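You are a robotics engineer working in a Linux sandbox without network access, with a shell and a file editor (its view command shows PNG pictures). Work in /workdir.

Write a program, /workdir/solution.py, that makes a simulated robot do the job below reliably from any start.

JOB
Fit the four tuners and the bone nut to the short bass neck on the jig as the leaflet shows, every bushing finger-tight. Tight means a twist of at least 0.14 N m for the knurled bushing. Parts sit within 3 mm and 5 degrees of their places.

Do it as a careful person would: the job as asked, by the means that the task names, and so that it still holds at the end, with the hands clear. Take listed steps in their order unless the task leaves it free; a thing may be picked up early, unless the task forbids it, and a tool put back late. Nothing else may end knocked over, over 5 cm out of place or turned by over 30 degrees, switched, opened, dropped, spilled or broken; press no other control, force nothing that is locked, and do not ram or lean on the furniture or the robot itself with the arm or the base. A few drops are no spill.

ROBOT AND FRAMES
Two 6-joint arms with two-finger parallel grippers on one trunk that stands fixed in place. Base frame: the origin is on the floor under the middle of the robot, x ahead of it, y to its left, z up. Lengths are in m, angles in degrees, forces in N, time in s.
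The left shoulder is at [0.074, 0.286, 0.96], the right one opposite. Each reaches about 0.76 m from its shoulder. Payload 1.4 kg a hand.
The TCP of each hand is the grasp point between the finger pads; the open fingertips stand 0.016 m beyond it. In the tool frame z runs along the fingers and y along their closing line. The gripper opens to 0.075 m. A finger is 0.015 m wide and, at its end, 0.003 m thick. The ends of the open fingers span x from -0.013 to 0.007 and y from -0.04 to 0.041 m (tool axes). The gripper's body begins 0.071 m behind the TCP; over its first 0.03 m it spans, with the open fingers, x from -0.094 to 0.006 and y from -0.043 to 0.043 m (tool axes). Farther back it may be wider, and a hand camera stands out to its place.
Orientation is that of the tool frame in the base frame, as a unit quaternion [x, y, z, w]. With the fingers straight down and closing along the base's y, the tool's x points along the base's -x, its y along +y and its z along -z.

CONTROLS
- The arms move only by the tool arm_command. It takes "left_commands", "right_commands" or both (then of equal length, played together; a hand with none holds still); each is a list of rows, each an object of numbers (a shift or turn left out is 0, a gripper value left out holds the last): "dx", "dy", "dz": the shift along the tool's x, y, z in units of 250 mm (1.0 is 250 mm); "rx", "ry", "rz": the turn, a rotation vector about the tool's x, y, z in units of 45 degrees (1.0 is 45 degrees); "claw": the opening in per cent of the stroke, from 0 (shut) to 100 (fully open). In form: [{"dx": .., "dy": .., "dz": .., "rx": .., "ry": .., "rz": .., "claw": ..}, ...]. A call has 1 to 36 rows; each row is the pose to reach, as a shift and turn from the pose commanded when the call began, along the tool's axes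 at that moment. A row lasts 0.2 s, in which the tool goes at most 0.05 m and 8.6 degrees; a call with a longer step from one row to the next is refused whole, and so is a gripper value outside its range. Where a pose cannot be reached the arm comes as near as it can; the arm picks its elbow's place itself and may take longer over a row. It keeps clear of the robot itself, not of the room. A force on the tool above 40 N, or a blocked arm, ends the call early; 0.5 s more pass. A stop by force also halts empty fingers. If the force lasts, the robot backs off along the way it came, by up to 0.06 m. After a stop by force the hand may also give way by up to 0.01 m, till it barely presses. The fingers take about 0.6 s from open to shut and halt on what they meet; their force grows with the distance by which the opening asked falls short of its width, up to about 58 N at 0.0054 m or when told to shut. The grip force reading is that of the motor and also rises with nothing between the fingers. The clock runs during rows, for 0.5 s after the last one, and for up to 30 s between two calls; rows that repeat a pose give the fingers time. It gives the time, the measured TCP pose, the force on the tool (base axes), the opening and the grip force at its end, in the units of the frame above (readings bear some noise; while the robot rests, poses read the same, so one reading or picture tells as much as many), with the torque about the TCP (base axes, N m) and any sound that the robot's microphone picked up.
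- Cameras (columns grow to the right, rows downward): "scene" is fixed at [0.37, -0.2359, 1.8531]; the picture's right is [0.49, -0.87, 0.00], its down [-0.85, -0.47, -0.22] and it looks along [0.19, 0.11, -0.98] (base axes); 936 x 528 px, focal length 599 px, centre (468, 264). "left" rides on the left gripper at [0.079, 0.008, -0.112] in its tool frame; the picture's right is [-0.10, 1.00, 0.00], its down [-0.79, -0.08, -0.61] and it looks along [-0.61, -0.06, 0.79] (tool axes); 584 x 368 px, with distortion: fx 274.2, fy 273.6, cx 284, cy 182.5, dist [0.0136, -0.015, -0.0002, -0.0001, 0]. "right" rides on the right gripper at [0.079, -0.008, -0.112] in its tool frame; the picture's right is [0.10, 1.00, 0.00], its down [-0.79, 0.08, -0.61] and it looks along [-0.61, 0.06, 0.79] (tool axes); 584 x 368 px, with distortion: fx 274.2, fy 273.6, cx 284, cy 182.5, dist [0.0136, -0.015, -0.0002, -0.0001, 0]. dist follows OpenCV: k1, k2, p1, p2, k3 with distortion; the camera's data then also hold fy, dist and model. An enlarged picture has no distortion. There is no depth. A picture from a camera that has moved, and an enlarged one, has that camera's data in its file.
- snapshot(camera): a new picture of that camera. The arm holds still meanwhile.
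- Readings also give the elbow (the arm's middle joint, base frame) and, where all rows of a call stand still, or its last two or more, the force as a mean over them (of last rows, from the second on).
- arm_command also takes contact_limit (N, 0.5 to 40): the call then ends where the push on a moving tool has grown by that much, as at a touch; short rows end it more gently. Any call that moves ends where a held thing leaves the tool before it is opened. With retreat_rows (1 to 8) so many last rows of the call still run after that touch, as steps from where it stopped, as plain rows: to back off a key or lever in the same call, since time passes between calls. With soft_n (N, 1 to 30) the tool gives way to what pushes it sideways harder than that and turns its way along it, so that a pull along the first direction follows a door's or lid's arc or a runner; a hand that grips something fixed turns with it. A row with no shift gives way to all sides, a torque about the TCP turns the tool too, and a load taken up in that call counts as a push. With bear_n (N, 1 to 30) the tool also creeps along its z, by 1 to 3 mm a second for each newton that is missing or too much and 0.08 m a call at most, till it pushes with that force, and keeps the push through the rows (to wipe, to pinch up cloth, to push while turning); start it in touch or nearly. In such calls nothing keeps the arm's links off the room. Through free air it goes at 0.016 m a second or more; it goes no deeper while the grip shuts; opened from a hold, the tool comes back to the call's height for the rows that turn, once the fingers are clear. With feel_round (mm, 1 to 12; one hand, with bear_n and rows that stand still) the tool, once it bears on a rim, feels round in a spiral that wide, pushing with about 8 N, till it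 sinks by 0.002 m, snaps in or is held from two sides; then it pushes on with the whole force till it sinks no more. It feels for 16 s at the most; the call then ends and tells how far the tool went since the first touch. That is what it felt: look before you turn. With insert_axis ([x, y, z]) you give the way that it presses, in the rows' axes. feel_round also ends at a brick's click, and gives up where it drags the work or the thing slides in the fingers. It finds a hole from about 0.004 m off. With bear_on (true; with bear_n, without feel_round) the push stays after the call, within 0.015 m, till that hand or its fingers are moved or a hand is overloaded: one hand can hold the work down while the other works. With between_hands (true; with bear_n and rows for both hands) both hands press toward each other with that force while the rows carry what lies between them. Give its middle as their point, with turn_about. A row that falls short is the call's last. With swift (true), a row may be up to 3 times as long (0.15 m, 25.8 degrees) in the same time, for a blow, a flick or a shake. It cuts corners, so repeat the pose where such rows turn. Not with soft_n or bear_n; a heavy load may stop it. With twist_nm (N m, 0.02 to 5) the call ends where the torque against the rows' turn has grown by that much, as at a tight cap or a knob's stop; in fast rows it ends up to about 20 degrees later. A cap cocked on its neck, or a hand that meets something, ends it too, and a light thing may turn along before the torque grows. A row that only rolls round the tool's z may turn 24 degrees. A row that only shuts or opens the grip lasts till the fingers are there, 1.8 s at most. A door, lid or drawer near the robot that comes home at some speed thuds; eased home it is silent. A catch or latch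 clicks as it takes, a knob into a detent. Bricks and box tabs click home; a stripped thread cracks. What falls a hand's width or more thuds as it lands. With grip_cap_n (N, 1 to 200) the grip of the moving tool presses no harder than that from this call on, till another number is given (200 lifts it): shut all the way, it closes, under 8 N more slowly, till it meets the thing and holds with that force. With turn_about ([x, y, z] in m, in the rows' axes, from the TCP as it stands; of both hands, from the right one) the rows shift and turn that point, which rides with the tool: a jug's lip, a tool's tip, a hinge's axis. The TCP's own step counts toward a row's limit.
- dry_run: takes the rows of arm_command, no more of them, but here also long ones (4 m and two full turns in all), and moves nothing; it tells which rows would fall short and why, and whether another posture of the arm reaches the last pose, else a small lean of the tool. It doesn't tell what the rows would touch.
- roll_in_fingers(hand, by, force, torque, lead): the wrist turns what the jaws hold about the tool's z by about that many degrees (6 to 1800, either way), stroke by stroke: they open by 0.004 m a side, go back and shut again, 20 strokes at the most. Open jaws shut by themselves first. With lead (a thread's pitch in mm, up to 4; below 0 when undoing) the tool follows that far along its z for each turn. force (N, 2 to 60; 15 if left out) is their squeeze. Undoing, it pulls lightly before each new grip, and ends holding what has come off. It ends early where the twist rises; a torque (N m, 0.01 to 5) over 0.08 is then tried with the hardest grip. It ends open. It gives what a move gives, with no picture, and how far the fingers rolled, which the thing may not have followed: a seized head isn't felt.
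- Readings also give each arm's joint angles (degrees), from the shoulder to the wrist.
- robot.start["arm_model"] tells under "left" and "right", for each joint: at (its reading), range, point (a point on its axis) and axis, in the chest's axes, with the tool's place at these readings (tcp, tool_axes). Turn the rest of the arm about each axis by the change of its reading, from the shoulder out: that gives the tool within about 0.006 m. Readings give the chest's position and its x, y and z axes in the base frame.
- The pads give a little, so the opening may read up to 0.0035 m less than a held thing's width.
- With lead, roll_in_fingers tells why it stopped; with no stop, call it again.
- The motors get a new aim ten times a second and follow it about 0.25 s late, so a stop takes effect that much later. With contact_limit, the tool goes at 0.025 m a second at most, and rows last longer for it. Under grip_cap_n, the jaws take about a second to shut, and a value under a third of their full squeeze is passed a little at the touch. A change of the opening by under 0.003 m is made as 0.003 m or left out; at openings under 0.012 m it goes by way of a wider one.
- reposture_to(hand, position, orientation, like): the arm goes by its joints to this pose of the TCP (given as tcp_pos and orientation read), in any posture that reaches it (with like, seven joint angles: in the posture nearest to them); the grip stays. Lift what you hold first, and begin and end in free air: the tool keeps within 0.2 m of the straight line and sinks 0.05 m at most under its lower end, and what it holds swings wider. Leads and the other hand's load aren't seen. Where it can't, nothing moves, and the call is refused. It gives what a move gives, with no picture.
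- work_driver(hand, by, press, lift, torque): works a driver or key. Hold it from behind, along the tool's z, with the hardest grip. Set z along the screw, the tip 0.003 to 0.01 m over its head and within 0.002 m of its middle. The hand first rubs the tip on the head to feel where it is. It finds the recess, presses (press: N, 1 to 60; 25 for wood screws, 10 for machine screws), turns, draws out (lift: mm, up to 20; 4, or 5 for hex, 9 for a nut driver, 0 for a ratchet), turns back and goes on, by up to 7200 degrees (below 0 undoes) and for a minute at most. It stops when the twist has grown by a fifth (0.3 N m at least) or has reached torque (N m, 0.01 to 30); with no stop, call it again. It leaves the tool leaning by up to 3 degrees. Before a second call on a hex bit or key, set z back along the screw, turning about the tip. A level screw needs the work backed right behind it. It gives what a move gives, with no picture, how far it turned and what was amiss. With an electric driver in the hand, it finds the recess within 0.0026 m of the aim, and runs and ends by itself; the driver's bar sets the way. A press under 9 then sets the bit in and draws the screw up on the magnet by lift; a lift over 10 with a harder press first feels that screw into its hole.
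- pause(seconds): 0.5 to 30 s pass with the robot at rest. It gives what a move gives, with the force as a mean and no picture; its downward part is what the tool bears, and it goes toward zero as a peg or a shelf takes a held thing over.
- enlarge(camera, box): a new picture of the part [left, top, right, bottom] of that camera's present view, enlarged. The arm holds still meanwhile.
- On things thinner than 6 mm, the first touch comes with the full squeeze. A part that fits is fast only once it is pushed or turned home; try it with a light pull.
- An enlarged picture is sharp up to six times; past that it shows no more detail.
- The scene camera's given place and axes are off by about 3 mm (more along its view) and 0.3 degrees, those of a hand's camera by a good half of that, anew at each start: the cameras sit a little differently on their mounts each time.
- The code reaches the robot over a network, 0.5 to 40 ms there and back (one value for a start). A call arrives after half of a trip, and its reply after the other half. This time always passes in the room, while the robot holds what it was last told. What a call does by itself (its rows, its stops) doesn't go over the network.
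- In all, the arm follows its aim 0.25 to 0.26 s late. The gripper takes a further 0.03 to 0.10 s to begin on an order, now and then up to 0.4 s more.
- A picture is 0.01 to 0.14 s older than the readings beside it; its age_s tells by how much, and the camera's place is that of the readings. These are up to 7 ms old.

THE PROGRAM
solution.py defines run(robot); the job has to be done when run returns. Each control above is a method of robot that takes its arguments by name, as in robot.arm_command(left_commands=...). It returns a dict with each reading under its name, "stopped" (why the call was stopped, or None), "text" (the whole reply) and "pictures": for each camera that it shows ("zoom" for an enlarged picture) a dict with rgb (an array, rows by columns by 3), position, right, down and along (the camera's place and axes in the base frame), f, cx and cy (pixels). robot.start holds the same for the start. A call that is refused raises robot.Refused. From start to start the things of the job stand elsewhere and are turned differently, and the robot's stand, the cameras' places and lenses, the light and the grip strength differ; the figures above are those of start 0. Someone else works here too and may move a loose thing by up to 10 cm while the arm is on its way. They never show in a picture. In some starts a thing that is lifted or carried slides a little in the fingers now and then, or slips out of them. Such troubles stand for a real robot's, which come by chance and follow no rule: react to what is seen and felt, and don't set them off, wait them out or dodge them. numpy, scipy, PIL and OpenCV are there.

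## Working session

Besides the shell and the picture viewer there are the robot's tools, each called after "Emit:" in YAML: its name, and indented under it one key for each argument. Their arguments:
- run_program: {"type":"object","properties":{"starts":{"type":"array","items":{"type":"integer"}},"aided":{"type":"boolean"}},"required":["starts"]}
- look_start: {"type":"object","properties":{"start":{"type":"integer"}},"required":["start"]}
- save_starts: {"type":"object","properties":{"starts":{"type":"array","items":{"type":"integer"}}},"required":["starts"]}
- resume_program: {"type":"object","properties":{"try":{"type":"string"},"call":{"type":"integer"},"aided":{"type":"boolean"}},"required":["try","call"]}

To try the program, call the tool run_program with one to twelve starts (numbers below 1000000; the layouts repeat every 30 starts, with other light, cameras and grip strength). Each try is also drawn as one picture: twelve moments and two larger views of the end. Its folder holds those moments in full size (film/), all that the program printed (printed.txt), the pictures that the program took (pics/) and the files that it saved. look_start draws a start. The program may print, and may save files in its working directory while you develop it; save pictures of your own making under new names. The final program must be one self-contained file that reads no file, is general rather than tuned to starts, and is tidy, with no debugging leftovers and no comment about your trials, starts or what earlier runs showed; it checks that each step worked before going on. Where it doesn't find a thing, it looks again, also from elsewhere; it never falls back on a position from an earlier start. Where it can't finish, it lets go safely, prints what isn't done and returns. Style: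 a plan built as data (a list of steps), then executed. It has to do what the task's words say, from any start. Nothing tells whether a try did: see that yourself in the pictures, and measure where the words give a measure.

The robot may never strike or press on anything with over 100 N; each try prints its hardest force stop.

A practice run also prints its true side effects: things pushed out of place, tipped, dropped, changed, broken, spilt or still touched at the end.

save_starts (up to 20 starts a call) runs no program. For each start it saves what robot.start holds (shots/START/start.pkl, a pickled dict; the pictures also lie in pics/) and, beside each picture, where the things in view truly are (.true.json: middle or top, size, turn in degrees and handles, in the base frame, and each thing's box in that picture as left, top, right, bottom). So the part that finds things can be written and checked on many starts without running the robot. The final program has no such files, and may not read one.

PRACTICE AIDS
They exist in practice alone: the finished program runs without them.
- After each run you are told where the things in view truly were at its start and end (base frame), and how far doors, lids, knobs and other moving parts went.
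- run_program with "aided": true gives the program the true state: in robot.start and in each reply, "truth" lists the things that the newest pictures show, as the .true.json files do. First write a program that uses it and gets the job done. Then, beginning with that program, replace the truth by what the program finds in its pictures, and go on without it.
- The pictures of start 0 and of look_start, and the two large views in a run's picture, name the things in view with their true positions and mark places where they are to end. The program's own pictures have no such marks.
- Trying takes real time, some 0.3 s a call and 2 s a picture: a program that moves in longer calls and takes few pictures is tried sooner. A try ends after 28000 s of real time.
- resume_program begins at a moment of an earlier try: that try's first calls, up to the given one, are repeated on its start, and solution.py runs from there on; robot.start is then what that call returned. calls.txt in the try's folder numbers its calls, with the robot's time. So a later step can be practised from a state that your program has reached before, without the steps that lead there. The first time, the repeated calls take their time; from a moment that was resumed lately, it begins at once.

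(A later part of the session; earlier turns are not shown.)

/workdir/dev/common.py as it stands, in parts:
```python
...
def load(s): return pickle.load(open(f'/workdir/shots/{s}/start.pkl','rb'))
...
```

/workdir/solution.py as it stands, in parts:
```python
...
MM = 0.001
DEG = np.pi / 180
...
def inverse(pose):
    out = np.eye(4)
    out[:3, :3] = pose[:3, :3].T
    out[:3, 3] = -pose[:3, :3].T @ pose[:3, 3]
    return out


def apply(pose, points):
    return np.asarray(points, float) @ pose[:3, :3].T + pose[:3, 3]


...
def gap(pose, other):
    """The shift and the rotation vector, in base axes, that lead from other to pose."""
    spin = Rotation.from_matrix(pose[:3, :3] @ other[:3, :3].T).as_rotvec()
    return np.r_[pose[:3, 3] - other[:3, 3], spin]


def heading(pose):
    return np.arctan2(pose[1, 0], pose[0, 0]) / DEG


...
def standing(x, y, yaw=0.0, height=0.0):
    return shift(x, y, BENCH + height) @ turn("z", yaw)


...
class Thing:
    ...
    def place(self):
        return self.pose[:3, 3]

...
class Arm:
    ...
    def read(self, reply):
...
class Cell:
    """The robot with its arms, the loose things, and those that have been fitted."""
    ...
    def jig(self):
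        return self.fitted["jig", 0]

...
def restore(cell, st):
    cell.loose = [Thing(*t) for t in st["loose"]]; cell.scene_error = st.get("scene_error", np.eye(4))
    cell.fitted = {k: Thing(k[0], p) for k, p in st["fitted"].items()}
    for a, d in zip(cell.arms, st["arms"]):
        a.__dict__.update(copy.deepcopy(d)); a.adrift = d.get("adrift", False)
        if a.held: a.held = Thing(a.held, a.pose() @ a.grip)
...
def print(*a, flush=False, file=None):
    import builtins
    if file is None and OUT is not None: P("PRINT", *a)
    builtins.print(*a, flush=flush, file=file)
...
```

```bash
cd /workdir && sed -n '/STEP tuner 3/,$p' runs/048_start216/log.txt | cut -c1-210
```

```text
[130 208s] STEP tuner 3 in its pocket
[130 208s] LEG tuner left 473,304 y83 l44 -> 708,278 y-18 l44 w 11.8 tilt 0.0 last cost 1.3 cpu 3.0
[132 216s] look l [-0.2 -1.   0.9 -0.1 -0.5 -0.2] q 0.73 n 486 cpu 0.4 el 99/95 c 11
[132 216s]  refit tuner [ 0.3  0.5  0.  -0.  -0.   0.4] q 0.56 n 132 at [-239.6  -56.4   -0. ]
[132 216s]  settle [-0.5  0.7 -0.4  1.2  0.6  0.7]
[134 218s] look l [-0.1 -0.2 -0.4 -0.   0.  -0. ] q 0.76 n 427 cpu 0.4 el 99/95 c 11
[134 218s]  refit tuner [ 0.2  0.4  0.  -0.  -0.  -0. ] q 0.63 n 121 at [-239.4  -55.9    0. ]
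[136 221s]  settle [-2.3  1.4 -6.3  1.4  1.3  0.6] -> [ 0.4 -0.6  0.4  0.2  0.8  0.3] 2 steps 
[137 223s]  fingers 4.8 -> 10.8  33 N
[140 229s] look l [ 0.6  0.7 -0.   0.1 -0.   0.2] q 0.70 n 828 cpu 0.6 el 49/41 c 11
[140 229s]  refit tuner [-0.  -0.1 -0.2 -0.3 -0.1 -0.6] q 0.60 n 116 at [  2.9 -89.7  48.3]
[141 231s]  settle [  2.7  -0.1 -17.3  -0.   -1.4  -0.4] -> [ 0.4  0.2  2.  -0.1 -0.9 -0.3] 1 steps 
[142 231s] look l [ 0.1  0.2 -0.   0.1  0.2  0.1] q 0.67 n 947 cpu 0.3 el 48/40 c 11
[142 231s]  refit tuner [-0.   0.   0.2 -0.   0.2 -0.2] q 0.61 n 114 at [  0.6 -89.8  29.1]
[142 231s]  settle [ 0.4 -0.1  1.9 -0.1 -1.3 -0.2]
[143 234s]  press [-0.2 -0.8 -6.1 -0.1  0.3 -0.1] of 11.1 F [-4.5, 0.2, 1.8] part [713.9 275.6  23. ]
[144 234s] look l [0.  0.2 0.3 0.  0.1 0.1] q 0.68 n 953 cpu 0.7 el 48/40 c 11
[144 234s]  refit tuner [ 0.  -0.1 -0.5 -0.3 -0.3 -0.4] q 0.67 n 111 at [  0.2 -90.6  22.8]
[146 236s] look l [-0.1  0.2  0.4  0.   0.   0.1] q 0.68 n 940 cpu 0.3 el 47/40 c 11
[146 236s]  refit tuner [ 0.1 -0.1 -0.2 -0.2 -0.3 -0.3] q 0.66 n 112 at [  0.5 -90.7  22.4]
[148 238s] look l [-0.3 -0.  -1.  -0.   0.1  0. ] q 0.69 n 949 cpu 0.3 el 47/39 c 11
[148 238s]  refit tuner [ 0.1  0.   0.   0.  -0.2 -0.2] q 0.61 n 110 at [ -0.8 -90.6  27.9]
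[149 239s]  settle [-0.5  1.3  3.1  0.4 -0.9  0.5] -> [-0.7 -0.1 -3.3  0.1 -0.9  0.2] 1 steps 
[150 239s] look l [ 0.   0.2 -0.4  0.   0.1  0. ] q 0.68 n 931 cpu 0.3 el 47/40 c 11
[150 239s]  refit tuner [ 0.1 -0.   0.2 -0.1 -0.2 -0.2] q 0.61 n 110 at [  1.3 -88.9  34.2]
[150 239s]  settle [-0.9 -0.3 -3.2  0.1 -0.7  0.4]
[151 242s]  press [ -3.8  -0.3 -10.9  -0.    0.9  -0. ] of 16.2 F [-4.3, 0.6, 2.0] part [710.7 277.   23.2]
[152 242s] look l [0.3 0.2 0.9 0.1 0.  0. ] q 0.69 n 906 cpu 0.3 el 49/41 c 11
[152 242s]  refit tuner [ 0.1  0.   0.2 -0.1 -0.1 -0.1] q 0.65 n 109 at [ -2.7 -89.   24.3]
[154 244s] look l [ 0.3 -0.   0.8  0.  -0.   0. ] q 0.69 n 927 cpu 0.3 el 47/40 c 11
[154 244s]  refit tuner [-0.  -0.  -0.  -0.  -0.1 -0.2] q 0.61 n 112 at [  1.  -88.8  24.2]
[156 245s] look l [-0.6  0.2 -1.9 -0.   0.1  0. ] q 0.67 n 947 cpu 0.3 el 46/37 c 12
[156 245s]  refit tuner [-0.   0.   0.2 -0.   0.1 -0.1] q 0.59 n 110 at [  0.9 -88.9  31.7]
[157 247s]  settle [ 2.7 -1.6 -0.7  0.2 -1.1  0.6] -> [-0.3 -0.7  0.9  0.7 -0.7  0.3] 1 steps 
[158 247s] look l [ 0.4 -0.2  0.8  0.   0.   0. ] q 0.68 n 903 cpu 0.3 el 45/37 c 11
[158 247s]  refit tuner [-0.  -0.  -0.2 -0.1 -0.  -0. ] q 0.61 n 105 at [  3.9 -90.   30.8]
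[158 247s]  settle [-0.5 -0.5  0.2  0.8 -0.8  0.3]
[159 249s]  press [ 3.3  0.5 -6.5  0.  -0.3  0. ] of 12.8 F [1.5, 0.3, 3.4] part [721.2 276.8  24.3]
[160 249s] look l [-0.1 -0.4  0.3 -0.   0.   0. ] q 0.69 n 982 cpu 0.3 el 44/35 c 11
[160 249s]  refit tuner [-0.   0.   0.1  0.  -0.  -0.2] q 0.59 n 109 at [  7.3 -89.9  24.7]
[162 251s] look l [ 0.2 -0.1  0.6 -0.  -0.   0. ] q 0.68 n 941 cpu 0.3 el 44/36 c 11
[162 251s]  refit tuner [-0.   0.   0.1  0.  -0.  -0.1] q 0.59 n 111 at [  7.3 -90.   24.4]
[164 253s] look l [-0.4  0.3 -1.2 -0.   0.1  0. ] q 0.68 n 969 cpu 0.3 el 44/35 c 11
[164 253s]  refit tuner [-0.  -0.  -0.  -0.1  0.  -0. ] q 0.61 n 107 at [  5.9 -90.4  27.6]
[167 257s]  settle [-9.2  1.7  3.4  0.8 -0.4  0.6] -> [-0.7 -0.3 -1.6  0.6 -0.6 -0.2] 3 steps 
[168 257s] look l [-0.1  0.2 -0.3  0.  -0.  -0.1] q 0.68 n 941 cpu 0.3 el 50/43 c 11
[168 257s]  refit tuner [ 0.1 -0.  -0.  -0.1 -0.2 -0.1] q 0.60 n 107 at [ -1.2 -88.2  32.3]
[168 257s]  settle [-0.8 -0.5 -1.3  0.6 -0.4  0. ]
[169 259s]  press [-0.8 -0.2 -8.8 -0.   0.6 -0. ] of 14.3 F [-5.5, -0.9, 2.3] part [711.5 277.9  23.4]
[170 259s] look l [ 0.4  0.1  1.   0.  -0.   0. ] q 0.70 n 900 cpu 0.3 el 50/42 c 11
[170 259s]  refit tuner [ 0.  -0.  -0.  -0.1 -0.2 -0. ] q 0.67 n 110 at [ -1.9 -88.3  24.4]
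[172 261s] look l [ 0.1 -0.1  0.5  0.  -0.   0. ] q 0.67 n 899 cpu 0.3 el 50/42 c 11
[172 261s]  refit tuner [ 0.   0.   0.   0.  -0.1 -0.1] q 0.62 n 109 at [ -1.4 -88.1  24.7]
[174 263s] look l [-0.3  0.2 -1.  -0.   0.   0. ] q 0.67 n 944 cpu 0.3 el 49/41 c 12
[174 263s]  refit tuner [-0.   0.   0.   0.  -0.1  0.1] q 0.62 n 109 at [ -3.5 -88.4  29.2]
[176 265s]  settle [ 4.  -0.4  1.8  0.6 -0.8 -0. ] -> [-0.4 -0.2 -1.9  0.5  0.1  0.2] 2 steps 
[177 265s] look l [0.3 0.3 0.4 0.  0.  0. ] q 0.69 n 916 cpu 0.3 el 49/41 c 11
[177 265s]  refit tuner [ 0.1 -0.1  0.1 -0.2 -0.1 -0.4] q 0.59 n 107 at [  2.3 -88.4  33.4]
[177 265s]  settle [-0.7 -0.4 -2.4  0.7  0.2  0.5]
[178 268s]  press [-1.6 -0.1 -8.8 -0.   0.7  0. ] of 15.4 F [-2.6, -0.1, 0.7] part [714.1 277.8  24.5]
[179 268s] look l [-0.1  0.1  0.4 -0.  -0.   0. ] q 0.69 n 914 cpu 0.3 el 48/41 c 12
[179 268s]  refit tuner [-0.   0.  -0.3 -0.  -0.2 -0.2] q 0.58 n 109 at [  0.2 -88.3  24.6]
[181 270s] look l [ 0.1 -0.   0.6 -0.  -0.   0. ] q 0.68 n 919 cpu 0.3 el 49/41 c 12
[181 270s]  refit tuner [ 0.   0.   0.1  0.1 -0.2 -0.2] q 0.57 n 114 at [  2.1 -88.1  24.4]
[183 271s] look l [-0.4 -0.2 -1.4 -0.   0.   0. ] q 0.68 n 960 cpu 0.2 el 48/40 c 12
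[183 271s]  refit tuner [ 0.1 -0.   0.  -0.1 -0.2 -0. ] q 0.61 n 112 at [ -0.7 -88.1  26.2]
[188 277s]  settle [-0.2 -2.4  4.8  0.7  0.5  0.9] -> [ 0.8 -0.3  2.5  0.9  0.5  0.6] 5 steps 
[189 277s] look l [ 0.2 -0.5  0.2  0.  -0.  -0. ] q 0.69 n 947 cpu 0.3 el 49/41 c 12
[189 277s]  refit tuner [-0.1 -0.   0.  -0.1  0.1  0.2] q 0.59 n 116 at [ -1.  -90.7  28.7]
[189 277s]  settle [0.8 0.1 2.3 0.9 0.4 0.4]
[190 280s]  press [-0.8 -0.3 -5.2 -0.   0.4 -0. ] of 10.7 F [-4.9, 0.2, 1.5] part [711.8 275.3  23.5]
[191 280s] look l [ 0.  -0.   0.5  0.  -0.   0. ] q 0.69 n 894 cpu 0.3 el 49/41 c 12
[191 280s]  refit tuner [-0.1  0.  -0.1 -0.   0.   0. ] q 0.61 n 114 at [ -2.1 -91.   23.9]
[193 282s] look l [-0.  -0.   0.3  0.  -0.   0. ] q 0.67 n 917 cpu 0.3 el 49/41 c 12
[193 282s]  refit tuner [-0.1  0.   0.  -0.  -0.  -0.1] q 0.61 n 115 at [ -1.7 -91.   24.1]
[195 283s] look l [-0.3  0.1 -1.2 -0.   0.   0. ] q 0.68 n 946 cpu 0.3 el 49/41 c 12
[195 283s]  refit tuner [-0.   0.   0.1  0.  -0.   0. ] q 0.58 n 116 at [ -3.4 -91.1  29.6]
[196 285s]  settle [-1.   3.   1.4  1.  -0.2  0.4] -> [-0.7  0.1 -0.8  0.4 -0.3  0. ] 1 steps 
[197 285s] look l [-0.  -0.2 -0.4  0.   0.  -0. ] q 0.69 n 929 cpu 0.3 el 49/41 c 12
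[197 285s]  refit tuner [-0.   0.   0.1 -0.  -0.   0. ] q 0.59 n 114 at [ -3.2 -88.4  31.5]
[197 285s]  settle [-0.7  0.3 -0.5  0.4 -0.3 -0. ]
[198 288s]  press [-1.4 -0.  -7.8 -0.   0.6  0. ] of 13.5 F [-5.9, 0.5, 1.5] part [708.8 277.9  23.7]
[199 288s] look l [ 0.3 -0.1  0.9  0.  -0.   0. ] q 0.71 n 893 cpu 0.3 el 49/41 c 12
[199 288s]  refit tuner [ 0.1  0.   0.1  0.1 -0.1  0. ] q 0.65 n 113 at [ -4.6 -88.5  24.7]
[201 289s] look l [ 0.2 -0.3  0.7  0.  -0.  -0. ] q 0.70 n 896 cpu 0.3 el 49/40 c 12
[201 289s]  refit tuner [ 0.1  0.   0.1  0.  -0.1  0.1] q 0.63 n 113 at [ -2.9 -88.2  24.8]
[203 291s] look l [-0.2 -0.3 -1.  -0.   0.  -0. ] q 0.68 n 933 cpu 0.3 el 47/38 c 12
[203 291s]  refit tuner [-0.1  0.   0.3 -0.1  0.1 -0.1] q 0.61 n 113 at [ -2.7 -88.3  34.1]
[206 295s]  settle [ 8.5 -2.8 -3.1  0.3 -0.9 -0.1] -> [ 0.5 -0.4  1.1  0.8  0.5  0.4] 3 steps 
[207 295s] look l [ 0.1 -0.1  0.4  0.  -0.  -0. ] q 0.68 n 940 cpu 0.3 el 45/36 c 12
[207 295s]  refit tuner [-0.  -0.   0.  -0.1 -0.1 -0.2] q 0.58 n 111 at [  4.3 -90.8  30.3]
[207 295s]  settle [ 0.5 -0.3  0.7  0.8  0.6  0.6]
[208 298s]  press [ 0.8 -0.4 -5.5 -0.   0.1 -0. ] of 12.3 F [-2.6, 0.1, 1.9] part [718.8 275.1  24.8]
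[209 298s] look l [-0.   0.2  0.4 -0.  -0.   0. ] q 0.68 n 942 cpu 0.3 el 44/35 c 12
[209 298s]  refit tuner [-0.1 -0.  -0.3  0.  -0.  -0.1] q 0.55 n 112 at [  4.9 -91.   24.9]
[211 300s] look l [ 0.1  0.   0.5  0.  -0.   0. ] q 0.69 n 932 cpu 0.3 el 44/35 c 12
[211 300s]  refit tuner [-0.   0.  -0.1  0.1 -0.1 -0.1] q 0.57 n 113 at [  5.  -90.9  24.6]
[212 302s] PRINT tuner 3 in its pocket: the tuner does not go into its place
[213 304s]   ! stopped in row 5 (left hand): the held thing left the tool; the commanded pose is now the measured one []
[213 304s]   HALT time_s: 303.9 | left_tcp_pos: [0.6756, 0.2712, 0.857] | left_orientation: [-0.053, 0.939, -0.073, 0.332] | left_ft_force: [-0.6, -0.4, -0.4] | left_moment: [-0.03, -0.03, 0.02] | left_grip_wid
[213 304s] PRINT tuner 3 in its pocket: the left arm was stopped: stopped in row 5 (left hand): the held thing left the tool; the commanded pose is now the measured one
[215 306s]  fingers 16.0 -> 15.8  0 N
[220 316s] ABOVE tuner False q 0.28 n 236
[231 346s] look l [-0.7 -0.8 -0.7 -0.5 -0.3 -0.8] q 0.74 n 311 cpu 0.3 el 107/104 c 12
[233 359s] look l [ 0.   1.  -0.5 -0.1 -0.1  0.2] q 0.78 n 1349 cpu 0.5 el 71/66 c 12
[235 372s] look l [ 0.8  0.9  0.1  0.2 -0.2  0.1] q 0.78 n 386 cpu 0.4 el 105/103 c 11
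[237 385s] look l [-0.3 -0.4 -0.2 -0.1  0.  -0.2] q 0.77 n 758 cpu 0.3 el 71/67 c 11
[237 385s] SURVEY [('bushing', 4), ('washer', 4), ('tuner', 2), ('neck', 1), ('rest', 1), ('nut', 1)]
[237 385s] LEG none tuner [0.8 0.3 0.7] 1.4787793334710982e-06
[237 385s] LEG tuner left 495,153 y-130 l0 -> 500,162 y54 l0 w 11.8 tilt 0 stage cost 3.9 cpu 5.9
[239 400s] look l [-0.6  0.7  0.5  0.2  0.1  0.1] q 0.71 n 748 cpu 0.3 el 87/83 c 11
[239 400s]  refit tuner [-0.  -0.8  0.   0.  -0.  -1.1] q 0.43 n 127 at [-217.6 -212.3   -0. ]
[239 400s]  settle [ 2.3 -2.1 -0.6 -0.2 -0.2 -1.2]
[241 402s] look l [-0.  -0.1 -0.2  0.   0.1 -0. ] q 0.68 n 646 cpu 0.3 el 87/83 c 11
[241 402s]  refit tuner [-0.2  0.4 -0.  -0.  -0.   0.1] q 0.43 n 127 at [-217.7 -212.    -0. ]
[244 406s]  settle [-0.1 -0.2 -5.6  0.1  0.4 -1.1] -> [ 0.2 -0.4  0.  -1.   0.3  0.1] 3 steps 
[245 408s]  fingers 4.8 -> 11.2  34 N
[248 415s] look l [-0.2 -1.2 -0.1 -0.2 -0.2  0. ] q 0.76 n 468 cpu 0.5 el 74/70 c 11
[248 415s]  refit tuner [-0.  -0.  -0.2 -0.3  0.2  0.3] q 0.52 n 119 at [-212.4 -210.2   21.8]
[249 417s]  settle [ 6.9  1.7 -6.8 -0.1 -1.2  0.2] -> [-0.1  0.1 -1.5 -0.6  0.3  0.1] 1 steps 
[250 419s]  press [ -6.1   1.3 -16.7   0.4   2.1  -0. ] of 16.5 F [-1.9, -0.4, 2.1] part [498.8 160.   -0.2]
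[252 422s]  fingers 27.2 -> 27.0  0 N
[254 425s] LEG tuner left 493,160 y-0 l44 -> 708,276 y-0 l44 w 11.8 tilt 0.0 last cost 0.9 cpu 2.7
[256 430s] look l [ 1.1  0.  -0.4 -0.2  0.1 -0.1] q 0.77 n 1280 cpu 0.6 el 124/121 c 11
[256 430s]  refit tuner [-0.4  0.1  0.  -0.  -0.   0.2] q 0.61 n 126 at [-215.2 -206.9    0. ]
[257 432s]  settle [-2.7  1.3  0.4  0.4 -0.1  0.5] -> [-0.3 -1.9  1.5 -0.2 -0.6 -0.1] 1 steps 
[259 434s] look l [-0.2  0.4  0.3  0.  -0.1 -0. ] q 0.75 n 1018 cpu 0.6 el 124/121 c 11
[259 434s]  refit tuner [-1.3 -0.1 -0.   0.  -0.   0.3] q 0.53 n 117 at [-216.5 -207.    -0. ]
[262 438s]  settle [-4.2 -0.8 -8.1  0.1  0.3  0.3] -> [ 0.1  1.2 -0.2 -0.2 -0.6  0.2] 3 steps 
[263 441s]  fingers 4.8 -> 11.2  33 N
[266 446s] look l [ 0.6  0.6  0.7  0.1 -0.1  0.1] q 0.60 n 686 cpu 0.5 el 54/47 c 11
[266 446s]  refit tuner [ 0.1 -0.1  0.1 -0.5 -0.1  0.3] q 0.53 n 86 at [  9.6 -88.2  63.8]
[280 463s]  settle [ -1.1  -2.  -32.8   0.3  -0.1  -1.1] -> [-4.6 -0.7 -7.4  0.7  0.6  0.4] 14 steps FAILED
[281 463s] look l [ 0.3 -0.3  0.9  0.1  0.   0.1] q 0.67 n 889 cpu 0.2 el 53/46 c 11
[281 463s]  refit tuner [ 0.1 -0.2 -0.6 -0.3 -0.2  0.3] q 0.50 n 93 at [  8.3 -89.7  38.7]
[295 479s]  settle [-4.8 -0.3 -7.7  0.9  0.8  0. ] -> [-3.9 -0.4 -7.7  0.9  0.2  0.3] 14 steps FAILED
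[295 479s] PRINT tuner 3 in its pocket: something keeps the tuner from its place
[297 483s] look l [-0.5 -1.9  0.1 -0.2  0.  -0.4] q 0.81 n 938 cpu 0.6 el 123/120 c 10
[297 483s]  refit tuner [ 0.1  0.2 -0.1 -0.  -0.1  0.4] q 0.56 n 90 at [-216.2 -210.8   15.8]
[299 486s]  settle [ 6.2  1.2 -0.8 -0.1 -1.9  0.6] -> [ 1.1  0.4  2.9 -0.  -0.7 -0.3] 2 steps 
[300 488s]  press [ -4.2   1.3 -11.2   0.5   1.4  -0.1] of 12.1 F [-0.8, 0.0, 1.8] part [496.1 158.8   0.7]
[302 490s]  fingers 26.8 -> 27.0  0 N
[306 499s] ABOVE tuner False q 0.24 n 215
[317 530s] look l [-0.1  0.6 -0.6  0.1  0.1 -0.1] q 0.72 n 272 cpu 0.3 el 106/103 c 11
[319 544s] look l [ 0.2  1.2 -0.1 -0.  -0.   0.3] q 0.78 n 1308 cpu 0.5 el 70/65 c 11
[321 558s] look l [ 0.4  0.7 -0.   0.1 -0.1  0.1] q 0.77 n 376 cpu 0.5 el 105/103 c 10
[323 570s] look l [-0.6  0.4 -0.3 -0.   0.  -0. ] q 0.77 n 791 cpu 0.4 el 72/69 c 10
[325 581s] look l [-0.  -0.   0.1 -0.  -0.   0. ] q 0.59 n 260 cpu 0.4 el 105/103 c 9
[327 593s] look l [ 0.  -1.   0.1 -0.1  0.  -0.2] q 0.76 n 508 cpu 0.3 el 71/68 c 10
[327 593s] SURVEY [('bushing', 4), ('washer', 4), ('tuner', 2), ('neck', 1), ('rest', 1), ('nut', 1)]
[327 593s] LEG tuner left 751,264 y-28 l56 -> 708,271 y42 l56 w 11.8 tilt 0.0 last cost 3.2 cpu 1.3
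[329 605s] look l [ 0.4  1.  -0.7  0.  -0.1  0.2] q 0.59 n 355 cpu 0.6 el 40/32 c 9
[329 605s]  refit tuner [ 0.1 -0.5  0.   0.   0.  -0. ] q 0.37 n 136 at [  43.7 -106.2   18. ]
[330 607s]  settle [-0.7 -6.   2.4 -0.2 -0.4 -0.9] -> [-0.8 -2.3  1.5 -0.1 -0.3 -0.4] 1 steps 
[332 609s] look l [ 0.1 -0.1 -0.1  0.  -0.  -0. ] q 0.62 n 650 cpu 0.3 el 41/33 c 9
[332 609s]  refit tuner [0. 0. 0. 0. 0. 0.] q 0.27 n 119 at [  43.7 -106.2   18. ]
[336 614s]  settle [-1.8 -2.3 -9.2 -0.2  0.4 -0.4] -> [-0.4  0.4  0.7  0.8  1.   0.4] 4 steps 
[337 617s]  fingers 4.8 -> 11.2  33 N
[338 618s] PRINT tuner 3 in its pocket: the left arm has no clear way
[338 618s] PRINT tuner 3 in its pocket: the left arm has no clear way
[338 618s] PRINT tuner 3 in its pocket: the left arm has no clear way
```

View /workdir/runs/048_start216/film.png

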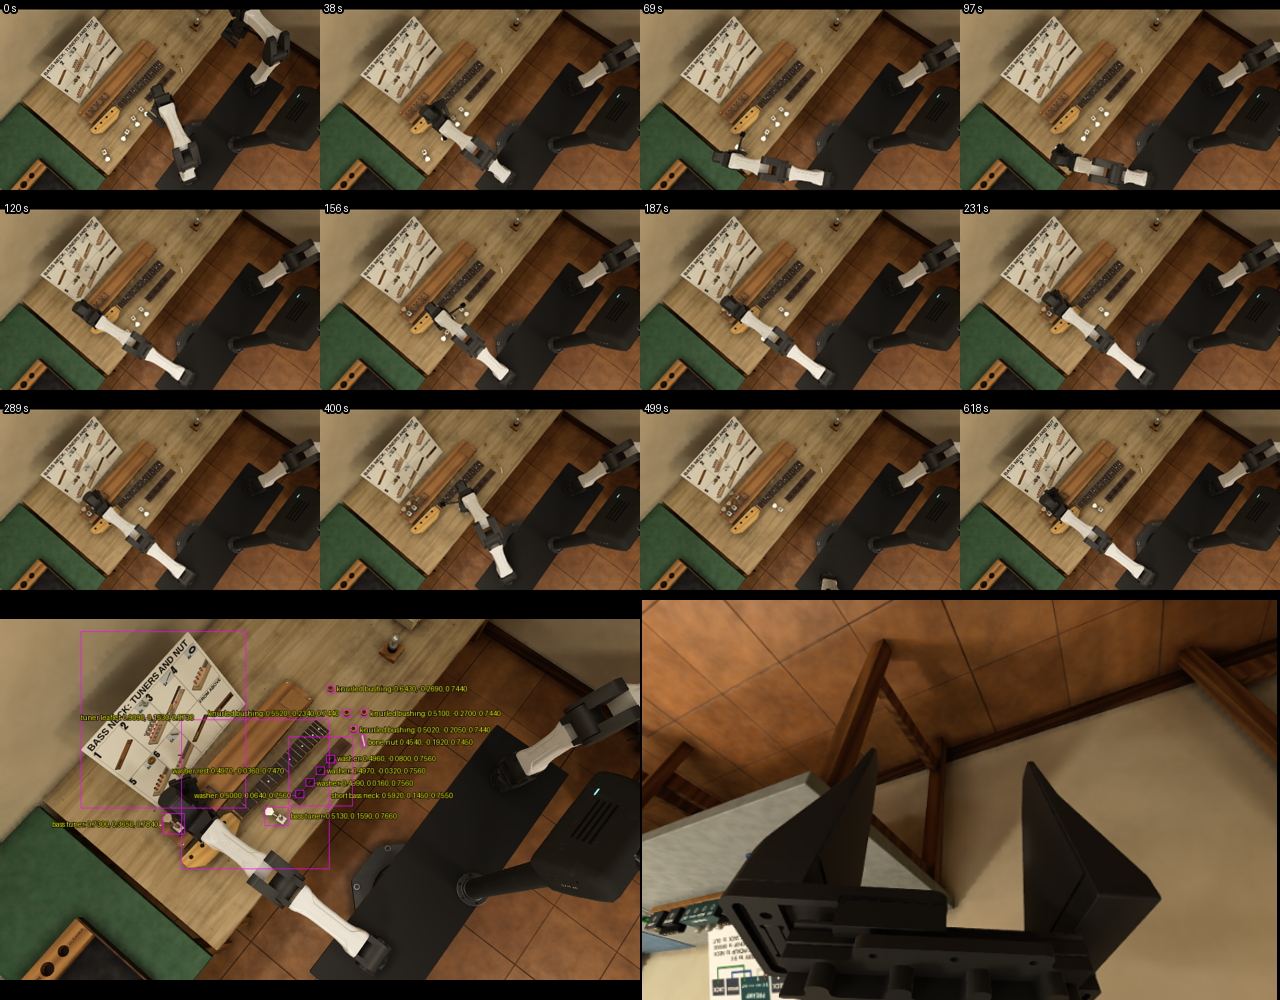

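```bash
cd /workdir && cat > dev/t124.py <<'E'
import pickle,sys,numpy as np
G={'__name__':'sol'};exec(compile(open('/workdir/solution.py').read(),'s','exec'),G);globals().update({k:v for k,v in G.items() if not k.startswith('__')})
L=pickle.load(open(f'/workdir/runs/{sys.argv[1]}/log.pkl','rb'));a,b=map(int,sys.argv[2:4])
class R: pass
r=R();r.start=pickle.load(open('/workdir/shots/0/start.pkl','rb'))
for e in L:
    if a<=e['n']<=b and e['tag']=='look':
        cell=Cell(r);restore(cell,e.get('after',e['state']));arm=[x for x in cell.arms if x.name==e['arm']][0]
        T=e['truth'];T=T['things'] if isinstance(T,dict) else T
        if not arm.held: continue
        c=apply(arm.held.pose,np.array([20,0,26])*MM)
        t=min([t for t in T if t['name']=='bass tuner'],key=lambda t:np.linalg.norm(t['centre']-c))
        j=apply(inverse(cell.jig.pose),c)/MM
        print(e['n'],'est',j,'yaw %.1f'%(heading(arm.held.pose)-heading(cell.jig.pose)),'tilt',gap(arm.held.pose,standing(0,0,heading(arm.held.pose)))[3:5]/DEG,'| true',t['centre'],t['yaw'],t['tilt'],'jig',cell.jig.place[:2]/MM,'%.2f'%heading(cell.jig.pose))
E
python dev/t124.py 048_start216 138 212; grep -n "STEP tuner 3" -A45 runs/048_start212/log.txt | cut -c1-190
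```

```text
140 est [ 22.6 -89.6  74.6] yaw 0.4 tilt [ 0.1 -0.7] | true [0.732, 0.275, 0.815] -93.0 1 jig [713.9 366.3] -0.07
142 est [ 21.  -89.8  54.7] yaw 0.2 tilt [0.1 1. ] | true [0.73, 0.275, 0.795] -93.0 1 jig [713.9 366.3] -0.07
144 est [ 20.6 -90.5  48.4] yaw -0.1 tilt [-0.2  1. ] | true [0.73, 0.274, 0.789] -93.0 1 jig [713.9 366.3] -0.07
146 est [ 20.8 -90.6  48.2] yaw -0.4 tilt [-0.4  0.7] | true [0.73, 0.274, 0.789] -93.0 1 jig [713.9 366.3] -0.07
148 est [ 19.5 -90.6  53.6] yaw -0.5 tilt [-0.4  0.6] | true [0.729, 0.274, 0.794] -93.0 1 jig [713.9 366.3] -0.07
150 est [ 21.2 -89.   60.2] yaw -0.4 tilt [-0.1 -0.1] | true [0.731, 0.276, 0.8] -92.0 1 jig [713.9 366.3] -0.07
152 est [ 17.6 -89.   50. ] yaw -0.4 tilt [-0.2  0.7] | true [0.727, 0.276, 0.791] -92.0 1 jig [713.9 366.3] -0.07
154 est [ 21.1 -88.9  50.1] yaw -0.5 tilt [-0.2  0.2] | true [0.731, 0.276, 0.791] -92.0 1 jig [713.9 366.3] -0.07
156 est [ 21.1 -89.   57.5] yaw -0.6 tilt [-0.2  0.5] | true [0.731, 0.276, 0.796] -92.0 1 jig [713.9 366.3] -0.07
158 est [ 24.  -89.8  56.7] yaw -0.3 tilt [-0.8  0.2] | true [0.734, 0.275, 0.797] -92.0 1 jig [713.9 366.3] -0.07
160 est [ 27.2 -89.7  50.7] yaw -0.4 tilt [-0.7 -0.1] | true [0.737, 0.275, 0.791] -92.0 1 jig [713.9 366.3] -0.07
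162 est [ 27.2 -89.8  50.5] yaw -0.5 tilt [-0.7 -0.1] | true [0.737, 0.275, 0.791] -92.0 1 jig [713.9 366.3] -0.07
164 est [ 26.  -90.2  53.6] yaw -0.6 tilt [-0.8  0.1] | true [0.735, 0.275, 0.793] -92.0 1 jig [713.9 366.3] -0.07
168 est [ 18.7 -87.9  58.3] yaw -0.0 tilt [-0.6 -0.3] | true [0.728, 0.277, 0.798] -91.0 1 jig [713.9 366.3] -0.07
170 est [ 18.2 -88.   50.4] yaw -0.0 tilt [-0.7  0.1] | true [0.728, 0.277, 0.791] -91.0 1 jig [713.9 366.3] -0.07
172 est [ 18.6 -87.8  50.7] yaw -0.0 tilt [-0.6 -0. ] | true [0.728, 0.277, 0.791] -91.0 1 jig [713.9 366.3] -0.07
174 est [ 16.7 -88.1  55. ] yaw 0.0 tilt [-0.6  0.4] | true [0.727, 0.277, 0.794] -91.0 1 jig [713.9 366.3] -0.07
177 est [ 21.9 -88.3  59.7] yaw -0.5 tilt [-0.7 -0.9] | true [0.732, 0.277, 0.8] -92.0 0 jig [713.9 366.3] -0.07
179 est [ 20.  -88.2  50.7] yaw -0.8 tilt [-0.7 -0.4] | true [0.73, 0.277, 0.791] -92.0 1 jig [713.9 366.3] -0.07
181 est [ 21.6 -88.2  50.7] yaw -0.9 tilt [-0.6 -0.9] | true [0.732, 0.277, 0.791] -92.0 0 jig [713.9 366.3] -0.07
183 est [ 19.  -88.1  52.4] yaw -0.9 tilt [-0.7 -0.6] | true [0.729, 0.277, 0.791] -92.0 1 jig [713.9 366.3] -0.07
189 est [ 18.7 -90.4  55. ] yaw -0.4 tilt [-0.9 -0.7] | true [0.729, 0.274, 0.795] -91.0 1 jig [713.9 366.3] -0.07
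191 est [ 17.8 -90.7  50. ] yaw -0.4 tilt [-1.  -0.3] | true [0.728, 0.274, 0.79] -91.0 1 jig [713.9 366.3] -0.07
193 est [ 18.2 -90.7  50.2] yaw -0.5 tilt [-1.  -0.4] | true [0.728, 0.274, 0.79] -91.0 1 jig [713.9 366.3] -0.07
195 est [ 16.5 -90.9  55.7] yaw -0.4 tilt [-0.9 -0.2] | true [0.727, 0.274, 0.794] -91.0 1 jig [713.9 366.3] -0.07
197 est [ 16.7 -88.2  57.6] yaw 0.0 tilt [-0.4 -0.3] | true [0.727, 0.277, 0.797] -91.0 1 jig [713.9 366.3] -0.07
199 est [ 15.4 -88.3  50.7] yaw 0.0 tilt [-0.3  0.1] | true [0.726, 0.277, 0.791] -91.0 2 jig [713.9 366.3] -0.07
201 est [ 17.  -88.1  50.9] yaw 0.2 tilt [-0.2 -0.2] | true [0.727, 0.277, 0.791] -91.0 2 jig [713.9 366.3] -0.07
203 est [ 17.4 -88.1  60.1] yaw 0.1 tilt [-0.3  0.1] | true [0.727, 0.277, 0.798] -91.0 2 jig [713.9 366.3] -0.07
207 est [ 23.8 -90.6  56.7] yaw -0.6 tilt [-0.8 -1.1] | true [0.734, 0.274, 0.796] -91.0 1 jig [713.9 366.3] -0.07
209 est [ 24.5 -90.9  51.2] yaw -0.7 tilt [-0.8 -1. ] | true [0.735, 0.274, 0.791] -91.0 1 jig [713.9 366.3] -0.07
211 est [ 24.5 -90.9  51. ] yaw -0.8 tilt [-0.7 -1. ] | true [0.735, 0.274, 0.791] -91.0 1 jig [713.9 366.3] -0.07
52:[63 101s] STEP tuner 3 in its pocket
53-[63 101s] LEG tuner left 384,308 y-6 l32 -> 660,271 y0 l32 w 11.8 tilt 0.0 last cost 0.6 cpu 3.3
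54-[65 109s] look l [ 0.4 -0.3  0.8 -0.1  0.1  0. ] q 0.77 n 944 cpu 0.3 el 145/144 c 7
55-[65 109s]  refit tuner [ 0.1 -0.1 -0.   0.   0.   0. ] q 0.61 n 116 at [-275.5  -52.5   -0. ]
56-[65 109s]  settle [ 1.5  1.8  2.3  0.3 -0.3  0.4]
57-[67 111s] look l [ 0.3  0.1  0.1  0.  -0.   0. ] q 0.78 n 786 cpu 0.3 el 145/144 c 7
58-[67 111s]  refit tuner [-0.3 -0.  -0.   0.  -0.  -0.1] q 0.67 n 126 at [-275.8  -52.6   -0. ]
59-[71 116s]  settle [-2.5  2.1 -6.1  0.3  0.9  0.3] -> [-0.7  0.5  0.1  0.1  0.2 -0. ] 4 steps 
60-[72 119s]  fingers 4.8 -> 10.9  34 N
61-[75 124s] look l [-0.1 -0.3 -0.3  0.1 -0.1  0. ] q 0.70 n 858 cpu 0.3 el 53/49 c 7
62-[75 124s]  refit tuner [0. 0. 0. 0. 0. 0.] q 0.21 n 81 at [  3.5 -89.2  49.5]
63-[75 124s]  refit tuner [0. 0. 0. 0. 0. 0.] q 0.29 n 82 at [  3.5 -89.2  49.5]
64-[89 140s]  settle [  3.2  -1.2 -18.5  -0.   -0.4   0.3] -> [ -4.8  -0.2 -11.5   0.3  -0.1  -0.1] 14 steps FAILED
65-[90 140s] look l [ 0.3  0.1  0.8  0.1 -0.   0. ] q 0.72 n 912 cpu 0.2 el 49/44 c 6
66-[90 140s]  refit tuner [ 0.   0.3 -0.5  0.1 -0.1 -0.3] q 0.33 n 82 at [ 10.  -89.6  42.8]
67-[104 157s]  settle [ -5.   -0.7 -11.8   0.2   0.    0.1] -> [ -6.6   1.1 -10.8   0.2   0.7   0.2] 14 steps FAILED
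68-[104 157s] PRINT tuner 3 in its pocket: something keeps the tuner from its place
69-[106 161s] look l [ 0.1 -0.1  0.6 -0.2 -0.1 -0. ] q 0.80 n 677 cpu 0.6 el 144/143 c 6
70-[106 161s]  refit tuner [ 0.1  0.3  1.4 -0.1  0.2 -0.1] q 0.39 n 88 at [-271.8  -50.8   23.2]
71-[111 167s]  settle [10.4 -0.9 -8.2  0.5 -3.1 -0.2] -> [-8.1 -1.7 -8.2  0.1 -0.1  0.7] 5 steps FAILED
72-[112 169s]  press [ 6.4  0.4 -4.5  0.  -0.6 -0. ] of 23.2 F [-6.7, 0.8, 15.5] part [416.1 310.5  18.8]
73-[114 172s]  fingers 24.1 -> 24.1  0 N
74-[118 179s] ABOVE tuner False q 0.25 n 291
75-[127 179s] SURVEY [('bushing', 4), ('washer', 4), ('tuner', 2), ('neck', 1), ('rest', 1), ('nut', 1)]
76-[127 179s] LEG tuner left 395,314 y-13 l32 -> 660,271 y0 l32 w 11.8 tilt 0.0 last cost 0.6 cpu 3.1
77-[129 207s] look l [-0.4 -1.5 -1.2  0.   0.2 -0.2] q 0.79 n 952 cpu 0.7 el 142/140 c 7
78-[129 207s]  refit tuner [ 0.2 -0.  -0.   0.  -0.  -0.1] q 0.68 n 112 at [-264.7  -47.6   -0. ]
79-[132 211s]  settle [ 5.2  2.7  6.   0.2 -1.4  0.2] -> [ 0.9  0.1 -0.7 -0.1  0.   0. ] 3 steps 
80-[134 212s] look l [ 0.2  1.1  0.2 -0.  -0.   0.1] q 0.79 n 816 cpu 0.4 el 142/140 c 7
81-[134 212s]  refit tuner [-0.4 -0.2 -0.   0.  -0.   0.1] q 0.65 n 117 at [-265.1  -47.8   -0. ]
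82-[135 214s]  settle [-0.7 -1.1 -4.8 -0.1  0.5  0. ] -> [0.1 0.1 0.9 0.3 0.  0.2] 1 steps 
83-[136 217s]  fingers 4.8 -> 10.9  35 N
84-[139 222s] look l [ 0.1  0.5 -0.3  0.1  0.   0.2] q 0.75 n 865 cpu 0.4 el 54/49 c 7
85-[139 222s]  refit tuner [ 0.   0.   0.2 -0.3 -0.1  0.2] q 0.58 n 89 at [ -0.4 -88.3  47.9]
86-[144 228s]  settle [  6.8  -2.  -16.9  -0.   -1.3   0.4] -> [-0.4 -0.1  0.5  0.5  0.3  0.3] 5 steps 
87-[145 228s] look l [ 0.2  0.2  0.2  0.  -0.   0.1] q 0.74 n 921 cpu 0.4 el 54/49 c 7
88-[145 228s]  refit tuner [ 0.2  0.1  0.2 -0.1 -0.2  0.2] q 0.77 n 90 at [  2.3 -89.7  30.9]
89-[145 228s]  settle [-0.7 -0.4  0.1  0.5  0.4 -0. ]
90-[146 231s]  press [ -3.    0.  -11.1   0.    1.1  -0. ] of 12.9 F [-1.3, 0.8, 0.6] part [662.2 271.6  19.7]
91-[147 231s] look l [ 0.2  0.1  0.  -0.   0.  -0. ] q 0.77 n 1012 cpu 0.4 el 54/49 c 7
92-[147 231s]  refit tuner [-0.  -0.  -0.3  0.   0.   0.1] q 0.80 n 75 at [ -1.1 -89.5  19.5]
93-[149 234s]  fingers 30.0 -> 30.0  0 N
94-[151 236s] look l [-0.5 -0.2 -0.6  0.   0.  -0. ] q 0.75 n 789 cpu 0.2 el 54/50 c 8
95-[151 236s]  refit tuner [ 0.  -0.3  0.1  0.2  0.   0.1] q 0.84 n 101 at [  0.  -90.3  18.1]
96-[151 236s]  accept tuner [ 0.  -0.3  0.1  0.2  0.   0.1] True
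97-[151 236s] STEP tuner 4 in its pocket
```

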